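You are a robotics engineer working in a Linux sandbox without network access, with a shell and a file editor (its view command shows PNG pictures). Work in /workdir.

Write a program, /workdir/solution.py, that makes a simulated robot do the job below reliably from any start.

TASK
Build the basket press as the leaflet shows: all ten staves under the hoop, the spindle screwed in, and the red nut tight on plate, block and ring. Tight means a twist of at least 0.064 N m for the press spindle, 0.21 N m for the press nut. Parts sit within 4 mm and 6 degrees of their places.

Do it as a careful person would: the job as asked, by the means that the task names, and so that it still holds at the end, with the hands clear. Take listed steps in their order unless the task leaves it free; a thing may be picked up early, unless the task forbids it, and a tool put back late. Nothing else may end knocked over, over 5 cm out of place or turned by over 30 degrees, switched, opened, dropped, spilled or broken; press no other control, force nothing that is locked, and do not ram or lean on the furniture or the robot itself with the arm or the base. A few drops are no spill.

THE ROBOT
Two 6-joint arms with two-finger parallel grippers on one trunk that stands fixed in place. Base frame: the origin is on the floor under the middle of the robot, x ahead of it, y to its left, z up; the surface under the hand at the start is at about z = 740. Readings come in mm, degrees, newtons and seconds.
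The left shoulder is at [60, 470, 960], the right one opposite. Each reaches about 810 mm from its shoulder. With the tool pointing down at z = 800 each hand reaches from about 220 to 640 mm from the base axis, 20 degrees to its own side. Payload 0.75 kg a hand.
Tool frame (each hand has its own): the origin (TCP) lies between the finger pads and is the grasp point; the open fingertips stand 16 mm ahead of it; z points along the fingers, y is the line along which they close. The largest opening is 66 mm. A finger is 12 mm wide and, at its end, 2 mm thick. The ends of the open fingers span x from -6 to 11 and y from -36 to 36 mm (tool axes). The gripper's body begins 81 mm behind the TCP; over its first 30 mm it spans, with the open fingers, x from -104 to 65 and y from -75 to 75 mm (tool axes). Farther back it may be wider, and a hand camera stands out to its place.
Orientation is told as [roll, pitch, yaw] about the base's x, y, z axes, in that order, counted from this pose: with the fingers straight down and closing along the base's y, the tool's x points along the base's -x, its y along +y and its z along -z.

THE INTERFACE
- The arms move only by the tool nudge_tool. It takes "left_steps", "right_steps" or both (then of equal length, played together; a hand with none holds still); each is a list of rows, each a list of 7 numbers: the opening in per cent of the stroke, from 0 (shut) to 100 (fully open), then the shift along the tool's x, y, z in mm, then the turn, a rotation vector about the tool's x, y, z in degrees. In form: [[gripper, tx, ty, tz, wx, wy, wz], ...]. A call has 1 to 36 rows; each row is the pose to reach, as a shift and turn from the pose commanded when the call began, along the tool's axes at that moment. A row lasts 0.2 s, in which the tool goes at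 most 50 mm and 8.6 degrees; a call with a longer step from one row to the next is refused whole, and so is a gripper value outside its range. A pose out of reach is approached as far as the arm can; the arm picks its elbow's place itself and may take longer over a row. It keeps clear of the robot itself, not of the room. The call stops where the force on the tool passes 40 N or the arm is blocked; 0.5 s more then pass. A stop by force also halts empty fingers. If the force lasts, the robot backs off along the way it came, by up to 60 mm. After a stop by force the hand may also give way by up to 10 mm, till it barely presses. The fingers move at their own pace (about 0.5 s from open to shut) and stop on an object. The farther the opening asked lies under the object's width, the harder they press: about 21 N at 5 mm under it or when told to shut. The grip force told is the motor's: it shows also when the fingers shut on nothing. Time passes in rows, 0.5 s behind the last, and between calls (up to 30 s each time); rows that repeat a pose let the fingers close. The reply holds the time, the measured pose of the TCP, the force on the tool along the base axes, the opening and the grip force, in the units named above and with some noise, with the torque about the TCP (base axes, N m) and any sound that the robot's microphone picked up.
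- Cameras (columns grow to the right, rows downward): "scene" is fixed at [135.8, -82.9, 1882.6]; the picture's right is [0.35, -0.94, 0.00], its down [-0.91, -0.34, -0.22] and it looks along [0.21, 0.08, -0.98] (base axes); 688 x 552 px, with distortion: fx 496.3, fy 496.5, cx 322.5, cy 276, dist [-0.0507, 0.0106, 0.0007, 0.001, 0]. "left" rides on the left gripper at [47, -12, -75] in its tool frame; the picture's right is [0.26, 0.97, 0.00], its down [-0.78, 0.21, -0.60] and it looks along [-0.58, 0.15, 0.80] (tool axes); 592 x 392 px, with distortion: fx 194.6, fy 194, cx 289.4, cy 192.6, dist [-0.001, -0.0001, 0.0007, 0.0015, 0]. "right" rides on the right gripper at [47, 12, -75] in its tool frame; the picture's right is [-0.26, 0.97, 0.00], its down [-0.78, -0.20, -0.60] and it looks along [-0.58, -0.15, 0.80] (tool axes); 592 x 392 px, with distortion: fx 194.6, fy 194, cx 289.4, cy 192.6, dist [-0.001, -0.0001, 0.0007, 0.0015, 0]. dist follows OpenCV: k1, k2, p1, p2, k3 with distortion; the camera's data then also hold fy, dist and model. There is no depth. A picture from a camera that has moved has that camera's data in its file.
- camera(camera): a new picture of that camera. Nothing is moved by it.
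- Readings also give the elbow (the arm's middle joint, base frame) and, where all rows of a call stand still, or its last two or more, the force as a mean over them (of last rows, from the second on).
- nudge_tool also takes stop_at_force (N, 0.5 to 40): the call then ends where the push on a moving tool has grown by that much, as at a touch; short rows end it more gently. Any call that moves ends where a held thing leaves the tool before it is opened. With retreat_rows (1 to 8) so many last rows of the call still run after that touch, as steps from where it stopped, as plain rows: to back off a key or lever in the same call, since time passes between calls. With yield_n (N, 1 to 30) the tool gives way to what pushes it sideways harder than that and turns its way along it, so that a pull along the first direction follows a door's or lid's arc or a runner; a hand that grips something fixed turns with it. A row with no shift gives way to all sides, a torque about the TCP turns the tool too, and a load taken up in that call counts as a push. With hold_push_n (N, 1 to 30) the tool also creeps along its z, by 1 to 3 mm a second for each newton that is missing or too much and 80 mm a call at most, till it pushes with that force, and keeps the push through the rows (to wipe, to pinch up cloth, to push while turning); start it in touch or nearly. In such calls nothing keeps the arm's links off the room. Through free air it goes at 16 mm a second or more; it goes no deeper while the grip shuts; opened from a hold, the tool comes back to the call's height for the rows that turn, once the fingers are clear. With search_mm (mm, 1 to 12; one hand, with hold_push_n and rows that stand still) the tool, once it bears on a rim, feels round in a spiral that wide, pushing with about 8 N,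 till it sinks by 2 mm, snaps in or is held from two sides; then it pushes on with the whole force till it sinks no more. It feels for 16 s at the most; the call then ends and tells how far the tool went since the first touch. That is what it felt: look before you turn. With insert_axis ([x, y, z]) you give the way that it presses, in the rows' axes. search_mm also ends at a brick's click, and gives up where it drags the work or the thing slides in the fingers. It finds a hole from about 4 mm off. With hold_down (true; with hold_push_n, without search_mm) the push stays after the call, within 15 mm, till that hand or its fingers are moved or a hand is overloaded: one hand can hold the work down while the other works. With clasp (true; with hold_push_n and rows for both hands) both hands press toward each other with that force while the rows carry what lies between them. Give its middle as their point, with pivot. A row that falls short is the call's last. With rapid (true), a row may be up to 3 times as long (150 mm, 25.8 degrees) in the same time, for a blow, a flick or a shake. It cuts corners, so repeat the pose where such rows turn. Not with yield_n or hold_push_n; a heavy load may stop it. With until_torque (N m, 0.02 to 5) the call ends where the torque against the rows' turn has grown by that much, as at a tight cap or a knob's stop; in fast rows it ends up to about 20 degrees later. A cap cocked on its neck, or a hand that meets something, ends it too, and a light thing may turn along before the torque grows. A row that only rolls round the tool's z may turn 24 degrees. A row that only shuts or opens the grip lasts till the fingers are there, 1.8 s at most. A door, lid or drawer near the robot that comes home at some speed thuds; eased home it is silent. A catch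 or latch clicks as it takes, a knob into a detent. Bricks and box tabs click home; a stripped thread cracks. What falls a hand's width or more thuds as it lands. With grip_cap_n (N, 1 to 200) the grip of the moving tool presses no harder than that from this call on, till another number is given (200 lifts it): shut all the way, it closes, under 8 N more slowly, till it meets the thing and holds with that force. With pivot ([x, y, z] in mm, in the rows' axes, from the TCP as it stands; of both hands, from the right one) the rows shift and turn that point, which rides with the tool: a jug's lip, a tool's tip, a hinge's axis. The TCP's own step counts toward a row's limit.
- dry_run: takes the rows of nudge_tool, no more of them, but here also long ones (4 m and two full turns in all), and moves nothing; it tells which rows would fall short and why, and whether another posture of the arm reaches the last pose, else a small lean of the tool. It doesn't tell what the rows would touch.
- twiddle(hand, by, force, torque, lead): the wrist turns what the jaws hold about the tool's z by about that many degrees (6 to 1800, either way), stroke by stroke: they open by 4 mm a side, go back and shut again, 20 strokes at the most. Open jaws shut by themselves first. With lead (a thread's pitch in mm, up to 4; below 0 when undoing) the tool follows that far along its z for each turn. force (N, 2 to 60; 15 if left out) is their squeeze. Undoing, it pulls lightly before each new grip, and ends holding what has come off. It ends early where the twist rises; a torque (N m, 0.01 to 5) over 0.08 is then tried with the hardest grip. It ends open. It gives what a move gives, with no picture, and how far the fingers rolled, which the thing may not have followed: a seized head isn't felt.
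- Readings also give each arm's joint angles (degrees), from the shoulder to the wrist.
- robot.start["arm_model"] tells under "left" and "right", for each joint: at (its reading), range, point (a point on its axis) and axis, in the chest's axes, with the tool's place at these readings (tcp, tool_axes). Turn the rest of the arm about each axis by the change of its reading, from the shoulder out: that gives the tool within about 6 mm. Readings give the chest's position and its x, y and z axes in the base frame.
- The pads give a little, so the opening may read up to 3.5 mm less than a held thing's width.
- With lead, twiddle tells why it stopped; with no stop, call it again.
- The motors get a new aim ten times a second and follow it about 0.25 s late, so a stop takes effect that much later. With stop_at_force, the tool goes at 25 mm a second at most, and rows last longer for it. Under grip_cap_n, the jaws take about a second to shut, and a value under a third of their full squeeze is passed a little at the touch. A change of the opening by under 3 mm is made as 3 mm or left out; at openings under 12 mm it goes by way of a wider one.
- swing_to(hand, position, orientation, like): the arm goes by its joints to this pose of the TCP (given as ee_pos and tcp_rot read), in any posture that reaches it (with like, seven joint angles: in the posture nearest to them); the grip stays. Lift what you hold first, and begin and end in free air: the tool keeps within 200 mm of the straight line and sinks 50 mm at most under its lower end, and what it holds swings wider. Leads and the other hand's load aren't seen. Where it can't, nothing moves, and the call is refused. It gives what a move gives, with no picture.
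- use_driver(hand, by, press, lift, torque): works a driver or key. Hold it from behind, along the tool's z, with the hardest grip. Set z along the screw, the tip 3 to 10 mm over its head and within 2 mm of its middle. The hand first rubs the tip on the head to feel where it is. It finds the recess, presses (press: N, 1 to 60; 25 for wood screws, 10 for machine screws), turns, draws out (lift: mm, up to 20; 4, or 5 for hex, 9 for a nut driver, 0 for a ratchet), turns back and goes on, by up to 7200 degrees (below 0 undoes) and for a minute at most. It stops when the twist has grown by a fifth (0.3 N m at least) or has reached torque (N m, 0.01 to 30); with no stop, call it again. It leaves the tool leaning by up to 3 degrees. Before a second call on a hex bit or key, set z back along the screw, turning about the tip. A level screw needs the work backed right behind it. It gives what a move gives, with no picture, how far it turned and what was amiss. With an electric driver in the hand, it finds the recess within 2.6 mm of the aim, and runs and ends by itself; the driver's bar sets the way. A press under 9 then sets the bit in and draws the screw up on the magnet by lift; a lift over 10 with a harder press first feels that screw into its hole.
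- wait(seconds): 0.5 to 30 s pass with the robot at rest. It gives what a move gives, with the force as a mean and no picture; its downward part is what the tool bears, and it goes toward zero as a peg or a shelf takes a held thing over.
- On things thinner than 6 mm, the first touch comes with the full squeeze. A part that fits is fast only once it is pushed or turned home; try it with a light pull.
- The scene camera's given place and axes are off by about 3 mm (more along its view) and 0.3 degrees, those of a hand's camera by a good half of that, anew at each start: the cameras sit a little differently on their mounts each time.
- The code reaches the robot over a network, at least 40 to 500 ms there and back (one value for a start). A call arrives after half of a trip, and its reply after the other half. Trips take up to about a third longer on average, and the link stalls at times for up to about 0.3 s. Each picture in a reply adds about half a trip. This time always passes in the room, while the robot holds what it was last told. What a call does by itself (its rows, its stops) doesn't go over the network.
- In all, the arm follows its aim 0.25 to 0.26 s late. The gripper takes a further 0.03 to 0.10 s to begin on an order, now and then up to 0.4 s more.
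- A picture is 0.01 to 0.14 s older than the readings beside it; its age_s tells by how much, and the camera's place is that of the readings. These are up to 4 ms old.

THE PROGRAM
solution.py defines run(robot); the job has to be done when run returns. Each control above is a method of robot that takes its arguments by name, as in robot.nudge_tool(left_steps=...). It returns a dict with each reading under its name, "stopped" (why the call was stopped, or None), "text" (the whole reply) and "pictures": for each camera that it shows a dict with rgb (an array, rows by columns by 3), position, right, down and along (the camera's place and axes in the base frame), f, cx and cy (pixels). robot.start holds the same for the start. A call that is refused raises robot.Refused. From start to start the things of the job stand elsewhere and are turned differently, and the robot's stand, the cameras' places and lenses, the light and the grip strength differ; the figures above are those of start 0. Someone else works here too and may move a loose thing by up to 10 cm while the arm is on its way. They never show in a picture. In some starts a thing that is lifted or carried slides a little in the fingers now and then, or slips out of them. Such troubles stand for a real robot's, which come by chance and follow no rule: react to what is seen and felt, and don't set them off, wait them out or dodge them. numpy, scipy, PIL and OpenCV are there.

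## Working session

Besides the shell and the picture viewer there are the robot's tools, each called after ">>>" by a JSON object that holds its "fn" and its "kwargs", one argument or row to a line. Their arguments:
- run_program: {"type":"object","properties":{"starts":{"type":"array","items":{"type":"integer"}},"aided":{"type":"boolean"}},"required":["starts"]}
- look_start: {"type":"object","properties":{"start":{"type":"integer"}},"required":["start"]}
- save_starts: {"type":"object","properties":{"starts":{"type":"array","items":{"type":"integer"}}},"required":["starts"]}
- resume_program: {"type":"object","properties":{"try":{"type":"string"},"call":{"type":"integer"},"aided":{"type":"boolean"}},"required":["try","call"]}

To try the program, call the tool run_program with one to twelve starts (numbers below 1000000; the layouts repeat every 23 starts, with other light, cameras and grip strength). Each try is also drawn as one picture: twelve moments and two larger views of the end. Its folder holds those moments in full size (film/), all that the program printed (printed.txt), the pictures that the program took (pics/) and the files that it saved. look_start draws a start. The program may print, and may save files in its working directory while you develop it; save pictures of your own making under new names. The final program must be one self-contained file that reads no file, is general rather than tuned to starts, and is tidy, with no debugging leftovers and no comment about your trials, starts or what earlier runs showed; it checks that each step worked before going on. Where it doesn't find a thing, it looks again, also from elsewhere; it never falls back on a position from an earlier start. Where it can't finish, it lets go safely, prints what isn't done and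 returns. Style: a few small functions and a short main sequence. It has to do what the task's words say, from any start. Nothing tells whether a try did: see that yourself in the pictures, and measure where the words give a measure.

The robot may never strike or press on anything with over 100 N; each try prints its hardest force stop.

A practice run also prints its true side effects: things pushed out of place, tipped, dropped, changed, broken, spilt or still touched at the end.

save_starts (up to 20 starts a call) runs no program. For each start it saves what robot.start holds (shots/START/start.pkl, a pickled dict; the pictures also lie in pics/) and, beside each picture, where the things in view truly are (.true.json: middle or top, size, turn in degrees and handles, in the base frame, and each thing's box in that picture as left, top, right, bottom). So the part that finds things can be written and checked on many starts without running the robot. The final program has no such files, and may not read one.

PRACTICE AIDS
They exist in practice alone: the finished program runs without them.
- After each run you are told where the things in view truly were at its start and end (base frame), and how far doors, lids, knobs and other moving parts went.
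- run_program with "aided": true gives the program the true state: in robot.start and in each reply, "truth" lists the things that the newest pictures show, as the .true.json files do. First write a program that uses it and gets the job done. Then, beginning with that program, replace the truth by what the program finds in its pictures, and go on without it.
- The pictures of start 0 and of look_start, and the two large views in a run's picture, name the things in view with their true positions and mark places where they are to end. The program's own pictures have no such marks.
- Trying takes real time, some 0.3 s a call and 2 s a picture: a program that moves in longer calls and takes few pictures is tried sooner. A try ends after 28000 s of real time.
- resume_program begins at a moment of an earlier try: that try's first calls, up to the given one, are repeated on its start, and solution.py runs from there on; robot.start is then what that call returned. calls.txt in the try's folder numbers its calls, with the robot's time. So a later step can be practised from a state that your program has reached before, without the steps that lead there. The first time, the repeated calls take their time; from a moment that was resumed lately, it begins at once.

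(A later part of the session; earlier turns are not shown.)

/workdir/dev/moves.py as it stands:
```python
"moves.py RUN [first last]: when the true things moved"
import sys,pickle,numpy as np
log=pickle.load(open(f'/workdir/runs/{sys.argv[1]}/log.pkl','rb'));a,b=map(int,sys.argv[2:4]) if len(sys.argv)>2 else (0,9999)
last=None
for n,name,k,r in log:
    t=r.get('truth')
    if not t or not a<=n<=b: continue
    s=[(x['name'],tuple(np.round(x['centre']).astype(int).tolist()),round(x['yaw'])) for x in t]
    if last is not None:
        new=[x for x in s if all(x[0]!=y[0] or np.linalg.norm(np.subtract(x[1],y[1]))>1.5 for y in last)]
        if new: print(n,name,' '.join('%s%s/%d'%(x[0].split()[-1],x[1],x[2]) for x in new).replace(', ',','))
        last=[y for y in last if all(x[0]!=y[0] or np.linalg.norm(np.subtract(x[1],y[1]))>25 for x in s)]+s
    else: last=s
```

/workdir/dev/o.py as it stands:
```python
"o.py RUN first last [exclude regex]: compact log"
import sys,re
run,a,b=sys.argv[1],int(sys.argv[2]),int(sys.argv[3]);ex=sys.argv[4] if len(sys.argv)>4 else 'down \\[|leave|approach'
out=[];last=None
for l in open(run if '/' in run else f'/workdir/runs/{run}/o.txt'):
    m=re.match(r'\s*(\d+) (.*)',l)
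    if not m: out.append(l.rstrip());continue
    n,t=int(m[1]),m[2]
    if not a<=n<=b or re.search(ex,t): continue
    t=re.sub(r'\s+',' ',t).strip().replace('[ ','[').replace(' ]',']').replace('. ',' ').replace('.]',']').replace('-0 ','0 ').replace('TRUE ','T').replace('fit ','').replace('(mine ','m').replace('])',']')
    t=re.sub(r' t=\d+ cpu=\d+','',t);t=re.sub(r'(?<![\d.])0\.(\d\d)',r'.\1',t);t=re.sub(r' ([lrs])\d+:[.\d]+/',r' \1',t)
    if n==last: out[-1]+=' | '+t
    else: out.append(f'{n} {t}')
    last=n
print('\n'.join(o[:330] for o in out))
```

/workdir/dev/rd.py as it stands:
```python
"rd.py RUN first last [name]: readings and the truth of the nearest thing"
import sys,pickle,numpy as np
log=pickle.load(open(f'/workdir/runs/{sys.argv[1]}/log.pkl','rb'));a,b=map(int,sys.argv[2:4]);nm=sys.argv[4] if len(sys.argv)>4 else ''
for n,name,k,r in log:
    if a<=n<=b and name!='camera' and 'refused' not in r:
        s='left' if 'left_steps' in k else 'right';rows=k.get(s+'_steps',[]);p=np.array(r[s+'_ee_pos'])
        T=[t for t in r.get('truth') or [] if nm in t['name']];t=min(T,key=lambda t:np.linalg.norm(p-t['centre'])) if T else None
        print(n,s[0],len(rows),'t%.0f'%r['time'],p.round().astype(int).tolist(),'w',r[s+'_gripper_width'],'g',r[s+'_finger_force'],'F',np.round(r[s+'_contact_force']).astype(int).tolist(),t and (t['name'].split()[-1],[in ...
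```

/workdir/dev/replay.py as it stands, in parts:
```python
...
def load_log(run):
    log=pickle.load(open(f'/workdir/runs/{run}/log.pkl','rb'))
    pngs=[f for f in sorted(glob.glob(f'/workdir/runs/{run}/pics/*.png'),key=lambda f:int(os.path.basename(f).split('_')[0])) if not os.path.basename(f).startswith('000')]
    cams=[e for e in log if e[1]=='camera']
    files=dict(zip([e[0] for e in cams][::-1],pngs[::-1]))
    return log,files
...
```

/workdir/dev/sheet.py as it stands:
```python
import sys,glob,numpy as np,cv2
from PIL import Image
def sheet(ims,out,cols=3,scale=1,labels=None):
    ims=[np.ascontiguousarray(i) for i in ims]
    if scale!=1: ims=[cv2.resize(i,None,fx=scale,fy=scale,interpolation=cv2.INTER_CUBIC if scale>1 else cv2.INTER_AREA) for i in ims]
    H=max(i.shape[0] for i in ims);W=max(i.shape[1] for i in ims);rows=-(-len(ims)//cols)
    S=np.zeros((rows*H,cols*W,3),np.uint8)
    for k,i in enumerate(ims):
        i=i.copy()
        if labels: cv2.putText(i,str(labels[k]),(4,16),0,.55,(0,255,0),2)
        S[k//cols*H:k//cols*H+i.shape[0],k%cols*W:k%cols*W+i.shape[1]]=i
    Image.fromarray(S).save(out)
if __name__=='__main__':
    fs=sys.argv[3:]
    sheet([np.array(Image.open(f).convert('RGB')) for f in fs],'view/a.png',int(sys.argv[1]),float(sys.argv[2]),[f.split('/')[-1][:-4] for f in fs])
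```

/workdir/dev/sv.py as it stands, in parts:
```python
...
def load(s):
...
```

```bash
cd /workdir; for r in 033_start0 034_start31 034_start33 034_start44 035_start24 035_start26 035_start30 035_start39; do echo == $r $(grep crank runs/$r/o.txt | cut -c6-40); grep -E "entry|push" runs/$r/o.txt | tail -48 | sed -E 's/.*entry ([0-9]+) height ([-0-9.]+).*yaw ([-0-9]+).*/\nE\1 h\2 y\3:/; s/.*push ([0-9]+) lag ([-0-9]+) ([-0-9.]+).*yaw ([-0-9]+).*/ \1,\2,\3,y\4/' | tr -d '\n' | sed 's/E/\nE/g' | cut -c1-900| tail -2; echo; done
```

```text
== 033_start0 crank left [-42.1 40. ] t=2000 cpu
E [545.  35. 915.] yaw 82 tilt 0 (mine [-7.1  3.2 -0.3])1078   push 150 19.4 [3.5 3.  3.2 3.2 4.6] TRU
E [545.  35. 915.] yaw 82 tilt 0 (mine [-7.1  3.2 -0.3])

== 034_start31 crank right [40.2 35. ] t=2076 cpu=
E242 h0.6 y152: 225,3,5.6,y148 210,5,4.1,y138 195,4,3.7,y124 180,5,1.0,y112 165,6,0.8,y96 150,4,2.8,y79 135,6,1.7,y65 120,5,4.4,y51 105,5,6.0,y37 90,4,6.8,y19 75,3,5.9,y4 60,5,7.6,y-10 45,8,10.5,y-22
E248 h-0.3 y-22: 240,3,7.5,y-22 225,9,7.7,y-23 210,18,9.0,y-26 195,26,8.7,y-32 195,20,7.7,y-37 180,34,2.1,y-37 180,34,10.1,y-37 180,26,9.5,y-45 180,22,10.5,y-46 180,19,11.0,y-49 165,39,-0.9,y-51 165,41,4.3,y-51 165,41,6.7,y-51 165,40,11.2,y-52 165,38,13.5,y-53 165,29,12.3,y-61 165,27,13.5,y-61 165,26,14.6,y-62 165,26,15.1,y-62 165,26,17.1,y-63

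== 034_start33 crank left [-23.7 25. ] t=1812 cpu
E239 h0.4 y-96: 225,0,5.1,y-97 210,2,4.8,y-106 195,3,3.9,y-118 180,8,2.9,y-128 165,8,1.3,y-146 150,6,2.0,y-165 135,2,2.9,y174 120,4,3.7,y161 105,4,4.1,y148 90,3,5.6,y128 75,6,9.2,y114 60,5,8.8,y102 45,10,13.8,y93
E248 h-0.2 y93: 240,1,5.3,y93 225,6,7.7,y92 210,14,9.8,y91 195,24,10.9,y88 195,18,11.1,y84 180,33,7.5,y84 180,30,12.1,y82 180,25,13.9,y78 180,21,13.7,y75 180,17,14.4,y72 165,36,1.0,y71 165,36,6.0,y71 165,36,12.6,y71 165,33,14.6,y70 165,31,15.7,y68 165,28,16.4,y67

== 034_start44 crank right [42.4 25. ] t=1707 cpu=
E244 h0.8 y155: 240,1,5.8,y155 225,2,6.8,y148 210,2,4.1,y136 195,3,4.4,y125 180,5,3.4,y112 165,6,1.6,y96 150,6,1.3,y79 135,3,2.8,y64 120,3,4.1,y49 105,1,5.0,y34 90,2,7.1,y19 75,2,6.1,y3 60,3,5.5,y-10 45,5,9.3,y-21
E248 h-0.0 y-22: 240,2,7.4,y-22 225,7,7.0,y-25 210,12,11.2,y-29 195,20,10.7,y-35 195,13,9.7,y-41 180,28,4.2,y-41 180,28,11.4,y-42 180,20,11.0,y-48 165,36,1.9,y-48 165,36,8.5,y-48 165,35,13.1,y-49 165,28,13.3,y-56 165,24,13.9,y-58 165,23,15.5,y-59 165,19,14.3,y-62 150,38,3.2,y-65 150,39,4.8,y-65 150,39,8.2,y-65 150,40,10.9,y-65 150,39,15.1,y-65 150,39,16.2,y-66

== 035_start24 crank left [-41.8 40. ] t=1771 cpu
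E249 h0.2 y76: 240,1,7.7,y72 225,2,4.9,y63 210,1,4.4,y52 195,1,2.5,y40 180,5,0.7,y29 165,3,0.5,y11 150,-0,3.3,y-7 135,3,4.0,y-18 120,4,6.2,y-32 105,5,6.7,y-46 90,4,7.4,y-61 75,5,5.7,y-74 60,8,11.0,y-85 45,13,10.3,y-95
E258 h-0.5 y-95: 255,2,9.3,y-95 240,5,8.9,y-96 225,13,8.6,y-96 210,21,10.8,y-101 210,15,9.2,y-104 195,29,5.4,y-105 195,26,11.6,y-106 195,20,11.3,y-110 195,16,12.4,y-113 180,35,-0.1,y-113 180,35,5.4,y-113 180,34,11.5,y-113 180,29,13.3,y-117 180,25,12.9,y-119 180,22,12.3,y-121 180,19,13.9,y-124 165,46,-2.5,y-125 165,46,3.3,y-125 165,46,9.9,y-125 165,44,14.0,y-125 165,41,14.6,y-126 165,39,15.6,y-127 165,37,15.9,y-128 165,34,17.5,y-130

== 035_start26 crank left [-42.2 40. ] t=1682 cpu
E245 h0.9 y-108: 240,-0,6.7,y-108 225,3,6.2,y-112 210,4,4.9,y-123 195,6,3.3,y-134 180,5,1.7,y-149 165,7,1.2,y-163 150,6,2.7,y179 135,9,4.1,y165 120,6,4.5,y147 105,5,6.2,y133 90,5,6.6,y118 75,4,5.3,y102 60,4,6.3,y86 45,6,5.5,y75
E248 h0.1 y75: 240,-0,6.7,y75 225,6,6.6,y73 210,14,7.5,y69 195,22,7.5,y63 195,14,7.9,y58 180,30,4.1,y58 180,29,8.5,y57 180,22,8.7,y52 180,17,8.6,y48 165,36,-1.1,y46 165,37,3.2,y46 165,38,7.6,y46 165,34,9.3,y44 165,34,11.7,y43 165,25,10.0,y36 165,24,11.0,y35 165,24,12.2,y35 165,24,13.9,y35 165,23,13.4,y34 165,4,10.3,y17 150,21,4.1,y16 150,22,5.8,y16 150,22,9.4,y16 150,22,10.7,y16 150,22,11.4,y16

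== 035_start30 crank left [-41.7 40. ] t=1747 cpu
E247 h0.9 y-106: 240,1,7.1,y-109 225,2,4.4,y-117 210,1,5.0,y-129 195,2,2.9,y-140 180,8,1.0,y-148 165,6,-0.7,y-167 150,5,2.8,y176 135,1,4.7,y158 120,1,6.7,y144 105,2,5.6,y130 90,2,5.6,y115 75,2,6.9,y100 60,2,5.7,y87 45,4,5.5,y73
E246 h-0.0 y73: 240,2,7.4,y73 225,4,5.4,y67 210,7,5.0,y60 195,17,6.9,y55 180,26,5.1,y51 180,21,7.1,y46 180,15,6.9,y42 165,31,0.9,y38 165,32,2.0,y38 165,32,5.7,y38 165,24,5.5,y31 165,24,7.8,y31 165,18,8.3,y27 150,36,3.2,y27 150,36,3.2,y27 150,37,5.4,y27 150,37,5.8,y26 150,36,8.4,y26 150,34,9.4,y24 150,34,10.7,y23 150,33,12.2,y23 150,32,13.2,y22

== 035_start39 crank right [40. 55.] t=2244 cpu=21
E254 h0.9 y166: 240,3,6.3,y160 225,5,6.4,y152 210,6,5.7,y140 195,7,2.8,y127 180,5,2.4,y112 165,6,-0.3,y100 150,2,2.9,y80 135,8,3.7,y71 120,5,5.3,y55 105,2,6.3,y39 90,3,4.7,y26 75,1,5.6,y11 60,1,4.5,y-3 45,1,3.3,y-18
E252 h0.0 y-18: 240,3,6.8,y-22 225,5,7.1,y-27 210,13,7.6,y-32 195,20,7.9,y-40 195,13,6.4,y-44 180,28,2.8,y-45 180,26,7.4,y-46 180,21,7.2,y-49 180,17,8.4,y-53 165,35,0.0,y-55 165,36,3.1,y-55 165,35,7.3,y-55 165,33,8.8,y-57 165,33,9.6,y-57 165,27,8.3,y-62 165,25,11.1,y-64 165,25,10.3,y-64 165,24,13.3,y-64 165,23,13.3,y-65 165,0,7.5,y-86 150,16,5.6,y-87 135,33,9.2,y-87 135,33,11.4,y-88
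```

```bash
cd /workdir; for r in 24 26; do echo == $r; for n in $(grep "TROUBLE" runs/035_start$r/o.txt | awk '{print $1}'); do python3 dev/o.py 035_start$r $((n-8)) $((n+6)) 'down \[|leave|approach' | cut -c1-230; echo; done; done
```

```text
== 24
208 base 3 .91* l275 | stave 1 .42* .66* l27 | height -0.6 owed 9.5 T[528 92 832] yaw -162 tilt 3 m[0.1 -2.6 -0.4]
212 base 3 .92* l229 | stave 1 .38* l40 | placed [0 0 0 0 0 0] T[526 93 832] yaw -162 tilt 4 m[2.5 -4 0.4] | TROUBLE the stave is not in its place
217 base 4 .86* l310 | plan stave L8/w10/t20/z104/d0 to seat

224 base 4 .79* l298
231 REPLY nudge_tool stopped in row 5 (left hand): the force on the tool passed its limit at 42 N (the readings are from after the stop); the commanded pose is now the measured one [] | TROUBLE the left arm stopped: stopped in row
236 base 4 .88* l306 | plan stave L8/w10/t20/z108/d0 to seat

== 26
125 base 2 .88* l218 | stave 1 .60* .90* l55 | height -1.0 owed 5.9 T[501 67 832] yaw -126 tilt 4 m[-4.5 -2.5 -0.9]
129 base 2 .86* l226 | stave 1 .75* l55 | placed [-0.2 0.1 4.9 -1.3 -0.1 0.1] T[501 67 832] yaw -126 tilt 4 m[-5.5 -1.8 5] | TROUBLE the stave is not in its place
133 base 3 .77* l260 | plan stave R2/w10/t40/z97/d0 to seat

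820 base 15 .84* r311 l229 | ring 1 .69* r57 l15 | placed [0.3 0.4 1.4 0 0 0] T[545 36 897] yaw -40 tilt 0 m[-4.2 -2 1.6] | STEP starting the nut | plan nut L7/w30/t30/z24/d0 to seat
827 base 18 .66* .64 l163 | nut 1 .07* .22* .15 l60 | TROUBLE the nut is not where it was
831 nut 1 .05* .06 .16* l56
```

```bash
cd /workdir; n=$(grep "STEP centring" runs/035_start25/o.txt | awk '{print $1}'); python3 dev/o.py 035_start25 $((n-6)) 660 'down \[|leave|approach' | cut -c1-200;  python3 dev/moves.py 035_start25 $((n-6)) 660 | grep -v stave | tail -32 | cut -d' ' -f1,3- | tr '\n' ' '
```

```text
571 base 11 .69* .69 r241 l229 | hoop 1 .62* r100 l112 | placed [-0.9 0.8 -4.5 -0.1 0.1 0] T[543 36 876] yaw 95 tilt 0 m[-8.7 -5.8 -3.7] | STEP centring the hoop | STEP starting the spindle | plan spi
576 base 17 .46* .46 .46 r214 | holder 2 .63* .63 r71
578 base 17 .36* .45* .51 r187 | holder 2 .75* r70
583 gripped 12.7 miss [-0.1 -0.1 0.3] [-0.4 -0.2 0.2]
586 spindle 1 .69* .67 r43 | in hand [-0.4 0 0.1 0.1 -0.7 -0.1] T[578 -362 897] yaw -120 tilt 1 m[-13.7 -3.1 0.9]
591 base 18 .67* .67 r395 l322 | spindle 1 .31* .27 .23 l48 | shown [-0.4 0 0.1 0.1 -0.7 -0.1] T[405 0 911] yaw 113 tilt 25 m[-29.2 0.1 -2]
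594 base 12 .49* .56 .61* r306 | spindle 1 .56* r50
599 base 12 .62* .61 r363 l292 | spindle 1 .19* .40* .28 l13 | align [-0.9 2.3 -4.1 0.2 0.1 -0.2] T[547 49 855] yaw -158 tilt 21 m[-13.9 -19.8 1.2]
604 base 12 .62* .65 r362 l285 | spindle 1 .43* .37 .37 l14 | align [0.8 0.3 0.2 -0.1 -0.4 0] T[549 49 859] yaw -158 tilt 22 m[-14 -19.3 1.5]
612 pulled [6.6 -6.3 34.6] [-4.6 -6.5 -2.4] T[555 38 881] yaw 137 tilt 19 m[-17.9 -8.8 1.1]
616 base 12 .65* .65 r330 l285 | spindle 1 .19* .40* .40 l15 | align [2.6 0 -2.1 0 -2.5 -0.1] T[543 42 855] yaw -154 tilt 18 m[-7.8 -13.2 3.1]
622 base 12 .63* .64 r341 l285 | spindle 1 .19* .48* .52 l16 | align [2.4 3.6 -3 0.9 -1.4 -0.2] T[541 40 853] yaw -153 tilt 15 m[-7.8 -9.3 4.2]
627 base 12 .65* .64 r337 l283 | spindle 1 .48* .48 .38 l16 | align [0.5 1.7 -0.7 1 -1.2 -0] T[542 37 856] yaw -153 tilt 15 m[-7.2 -8.4 3.5]
635 pulled [3.2 -8.2 -0.9] [-4.6 -7.3 -2.1] T[539 37 858] yaw 142 tilt 11 m[-5.2 -6.9 3.6]
640 base 12 .58* .63 r340 l278 | spindle 1 .21* r34 l18 | placed [0 0 0 0 0 0] T[539 37 838] yaw 130 tilt 43 m[-3.7 -7.6 16.2] | TROUBLE the spindle is not in its place
646 base 13 .52* .56 .52 l414
588 spindle(405,-1,908)/114 589 spindle(405,0,911)/113 592 spindle(405,0,913)/113 595 spindle(548,50,859)/-158 596 spindle(549,50,861)/-158 597 spindle(548,50,856)/-158 598 spindle(547,49,855)/-158 600 spindle(548,51,862)/-158 601 spindle(551,50,863)/-158 602 spindle(549,49,859)/-158 606 spindle(548,51,857)/-158 607 spindle(547,49,853)/-158 611 spindle(554,47,849)/137 612 spindle(555,38,881)/137 614 spindle(543,41,854)/-154 617 spindle(544,41,859)/-153 618 spindle(543,39,856)/-154 619 spindle(544,42,863)/-154 620 spindle(541,39,853)/-153 623 spindle(544,36,855)/-153 625 spindle(542,37,856)/-153 628 spindle(545,36,858)/-153 629 spindle(544,38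,858)/-153 630 spindle(543,36,858)/-153 631 spindle(543,36,854)/-153 633 spindle(545,35,853)/-153 634 spindle(536,46,854)/143 635 spindle(539,37,858)/142 636 spindle(540,39,855)/142 638 spindle(539,37,838)/130 648 gauge(468,520,790)/-90 653 holder(537,285,754)/-88 
```

```bash
cd /workdir; export OMP_NUM_THREADS=1 OPENBLAS_NUM_THREADS=1; python3 dev/rd.py 035_start25 583 589 spindle; SIZE=392 OUT=500 python3 dev/replay.py 035_start25 all 576 586 590 591 594 599 2>&1 | tail -3
```

```text
583 r 3 t1086 [581, -361, 883] w 12.7 g 20.9 F [6, 0, 0] ('spindle', [580, -358, 819], -120, 0) 
584 r 16 t1090 [582, -362, 930] w 12.7 g 21.1 F [-2, 0, -3] ('spindle', [580, -360, 865], -120, 0) 
585 r 3 t1091 [580, -363, 963] w 12.7 g 20.5 F [2, -1, -4] ('spindle', [578, -362, 897], -120, 1) 
587 r 36 t1100 [431, -57, 932] w 12.7 g 21.1 F [3, 5, -2] ('spindle', [437, -86, 874], 132, 20) 
588 r 7 t1102 [375, 14, 966] w 12.7 g 20.7 F [2, 5, -2] ('spindle', [405, -1, 908], 114, 25) 
589 l 31 t1111 [407, 110, 936] w 65.9 g 0.1 F [-3, 1, 0] ('spindle', [405, 0, 911], 113, 25) 
```

View /workdir/view/a.png

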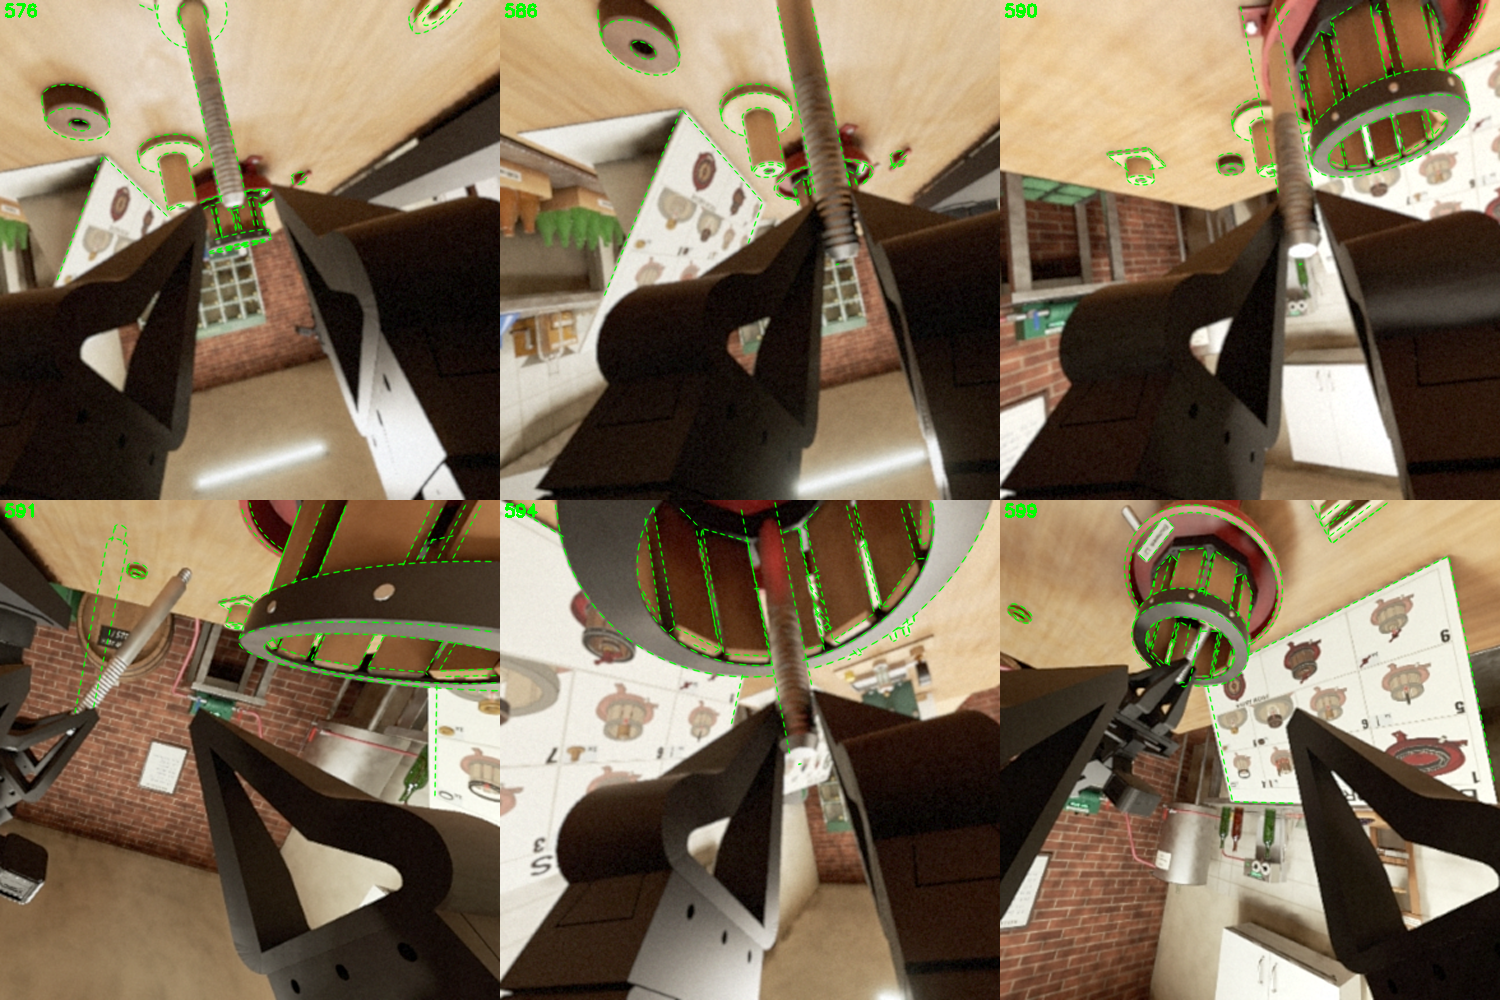

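```bash
cd /workdir; cat > dev/tilt.py <<'E'
"tilt.py RUN a b: how far the rows of each call tilt the hand away from its start attitude (about level axes)"
import sys,pickle,numpy as np
from scipy.spatial.transform import Rotation as Ro
log=pickle.load(open(f'/workdir/runs/{sys.argv[1]}/log.pkl','rb'));a,b=map(int,sys.argv[2:4]);prev=None;up=None
for n,name,k,r in log:
    if name=='camera' or 'refused' in r: continue
    if a<=n<=b:
        s='left' if 'left_steps' in k else 'right';R0=Ro.from_euler('xyz',prev[s+'_tcp_rot'],degrees=True).as_matrix()@np.diag([-1,1,-1])
        if up is None: up=R0.T@[0,0,1];side=s
        if s==side:
            t=[np.degrees(np.arccos((R0@Ro.from_rotvec(row[4:],degrees=True).as_matrix()@up)[2])) for row in k[s+'_steps']]
            print(n,s,np.round(t[::3]).astype(int).tolist())
    prev=r
E
python3 dev/tilt.py 035_start25 585 595; for r in 034_start31 034_start44 035_start30 035_start24; do n=$(grep "shown" runs/$r/o.txt | head -1| awk '{print $1}'); echo $r $(grep "plan spindle" runs/$r/o.txt | cut -c1-50) $(grep shown runs/$r/o.txt | cut -c1-120); python3 dev/tilt.py $r $((n-6)) $((n+2)); done
```

```text
585 right [0]
587 right [6, 19, 30, 39, 47, 52, 55, 55, 53, 48, 41, 32]
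588 right [22, 11, 6]
593 right [7, 14, 19, 22, 22, 18, 13, 7, 10, 20, 13, 6]
595 right [5]
034_start31 754 plan spindle R0/w13/t30/z137/d0 to seat t=142 775 shown [-2.7 -0.4 1.7 0.9 1.5 -0.6] TRUE [373. -6. 910.] yaw -76 tilt 1 (mine [6.8 6. 0.3])
769 right [0]
770 right [1]
772 right [1, 3, 7, 11, 15, 19, 15, 7, 2]
777 right [0, 4, 8, 12, 17, 15, 8, 4]
034_start44 502 plan spindle R0/w13/t20/z136/d0 to seat t=967 519 shown [ 1.7 0.2 -1.7 0.3 -0.1 -0.1] TRUE [376. -2. 911.] yaw -31 tilt 1 (mine [3.1 1.4 1.1])
513 right [0]
514 right [1]
516 right [0, 2, 5, 8, 11, 14, 17, 20, 19, 12, 4]
521 right [4, 8, 12, 17, 17, 9, 2]
035_start30 524 plan spindle R2/w13/t70/z73/d0 to [380. 0. 544 plan spindle L1/w13/t40/z137/d0 to seat t=106 565 shown [-1.7 0.1 -2.1 -0.2 0.9 0.2] TRUE [375. 1. 912.] yaw 60 tilt 2 (mine [3.3 1.6 0.7])
559 right [-9223372036854775808]
563 right [4, 15, 25, 36, 46, 54, 62, 68, 72, 74, 74, 71]
566 right [72, 75, 75, 72, 68, 62, 54, 45, 35, 25, 14, 4]
035_start24 657 plan spindle R1/w13/t70/z73/d0 to [380. 0. 673 plan spindle L1/w13/t40/z137/d0 to seat t=117 692 shown [-2.1 0.2 0.5 0. 0. 0. ] TRUE [378. -2. 914.] yaw 50 tilt 2 (mine [ 2.5 -0.1 -0.5])
686 right [1, 4, 10, 18]
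687 right [20]
690 right [20, 18, 19, 22, 28, 35, 42, 48, 53, 56, 57, 56]
693 right [58, 59, 58, 55, 50, 44, 37, 30, 23, 18, 16, 17]/workdir/dev/tilt.py:11: RuntimeWarning: invalid value encountered in arccos
  t=[np.degrees(np.arccos((R0@Ro.from_rotvec(row[4:],degrees=True).as_matrix()@up)[2])) for row in k[s+'_steps']]
/workdir/dev/tilt.py:12: RuntimeWarning: invalid value encountered in cast
  print(n,s,np.round(t[::3]).astype(int).tolist())
```

```bash
cd /workdir; python3 - <<'E'
import sys;sys.path.insert(0,'dev')
from replay import *
log,files=load_log('035_start27')
print([n for n in sorted(files) if 50<=n<=90])
for n,name,k,r in log:
    if n in(60,64,70,100): print(n,[(t['centre'],t['yaw'],t['tilt'],t['size'],t['foot_top_z']) for t in r['truth'] if t['tilt']>3 or 'holder' in t['name']])
ns=[n for n in sorted(files) if 50<=n<=75][:4]
sheet([np.array(Image.open(files[n]).convert('RGB').resize((700,500))) for n in ns],'view/a.png',2,labels=ns)
E
```

```text
[50, 64, 67, 69, 71, 73, 75, 78, 80, 82, 84, 87, 90]
60 [([497.0, 225.0, 764.0], -109.0, 90, [28.0, 10.0, 100.0], [750.0, 778.0])]
64 [([497.0, 225.0, 764.0], -109.0, 90, [28.0, 10.0, 100.0], [750.0, 778.0])]
70 [([497.0, 225.0, 764.0], -109.0, 90, [28.0, 10.0, 100.0], [750.0, 778.0])]
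100 []
```

View /workdir/view/a.png

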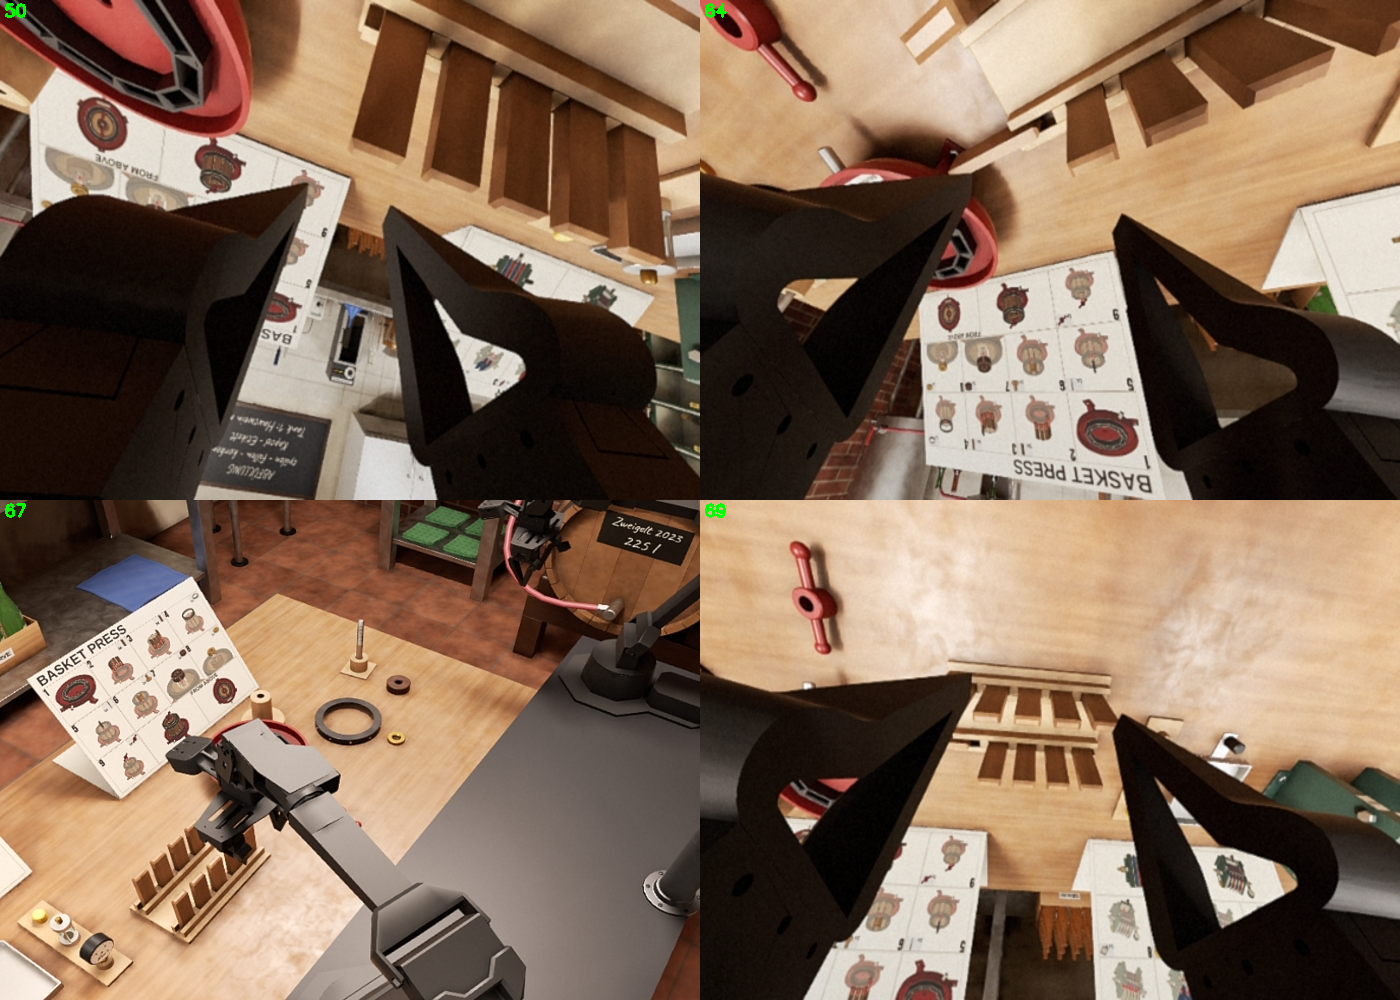

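```bash
cd /workdir; cat > dev/track.py <<'E'
"track.py RUN name: each change of a single thing's true place"
import sys,pickle,numpy as np
log=pickle.load(open(f'/workdir/runs/{sys.argv[1]}/log.pkl','rb'));last=None;lim=float(sys.argv[3]) if len(sys.argv)>3 else 1.5;out=[]
for n,name,k,r in log:
    for t in r.get('truth') or []:
        if sys.argv[2] in t['name'] and (last is None or np.linalg.norm(np.subtract(t['centre'],last))>lim):
            last=t['centre'];out.append('%d:%s/%d'%(n,','.join('%d'%c for c in last),t['yaw']))
print(sys.argv[1],' '.join(out[:14]))
E
for r in 24 25 26 27 29 30 32 39; do python3 dev/track.py 035_start$r 'stave holder'; done; python3 dev/track.py 035_start26 nut; python3 dev/rd.py 035_start26 821 826 nut; python3 dev/moves.py 035_start29 56 130 | cut -c1-200 | head -12; python3 - <<'E'
import pickle
log=pickle.load(open('/workdir/runs/035_start27/log.pkl','rb'))
print({t['name'] for e in log for t in e[3].get('truth') or []})
E
```

```text
035_start24 11:538,333,754/-60 502:529,335,754/-60 537:527,334,754/-60 574:524,335,754/-60 584:520,335,754/-61
035_start25 653:537,285,754/-88
035_start26 24:557,261,754/-98 839:543,265,754/-97
035_start27 1:453,358,754/-88 176:451,359,754/-89 241:447,360,754/-89 271:444,360,754/-89 361:440,362,754/-88
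035_start29 128:582,325,754/-111 236:579,326,754/-111
035_start30 
035_start32 127:582,323,754/-99 347:578,324,754/-99 588:576,325,754/-99
035_start39 109:580,214,754/-83
035_start26 1:410,58,753/139 826:390,104,753/135 827:388,108,753/135 828:384,118,753/133 862:382,120,760/133 863:380,122,793/133 865:543,36,956/60 867:543,36,940/60 868:543,37,936/60 869:543,36,934/60 873:544,35,935/59 875:545,36,931/59 876:545,35,926/59 900:545,35,924/86
821 r 36 t1545 [294, -384, 1093] w 49.8 g 0.0 F [1, 0, 1] ('nut', [410, 58, 753], 139, 0) 
822 r 2 t1546 [269, -399, 1090] w 49.8 g 0.0 F [2, 0, 1] ('nut', [410, 58, 753], 139, 0) 
823 r 3 t1548 [269, -400, 1090] w 65.8 g 0.0 F [2, 0, 1] ('nut', [410, 58, 753], 139, 0) 
824 l 3 t1549 [482, 279, 1192] w 44.0 g 0.1 F [-2, 0, -2] ('nut', [410, 58, 753], 139, 0) 
825 l 36 t1557 [393, 36, 895] w 44.0 g 0.1 F [0, 0, 0] ('nut', [410, 58, 753], 139, 0) 
826 l 4 t1559 [380, 45, 809] w 44.0 g 0.1 F [1, 0, 1] ('nut', [390, 104, 753], 135, 0) 
112 camera glass(545,520,787)/-90
122 nudge_tool stave(576,419,828)/-112
123 nudge_tool stave(579,432,859)/-112
125 nudge_tool stave(527,89,1041)/19 leaflet(771,-51,873)/-87
126 nudge_tool stave(528,88,880)/18
128 nudge_tool stave(527,90,856)/18 holder(582,325,754)/-111
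{'basket hoop', 'oak stave', 'leaflet', 'pressure gauge', 'stave holder', 'spindle holder', 'thrust ring', 'press nut', 'pressure block', 'press plate', 'press spindle'}
```

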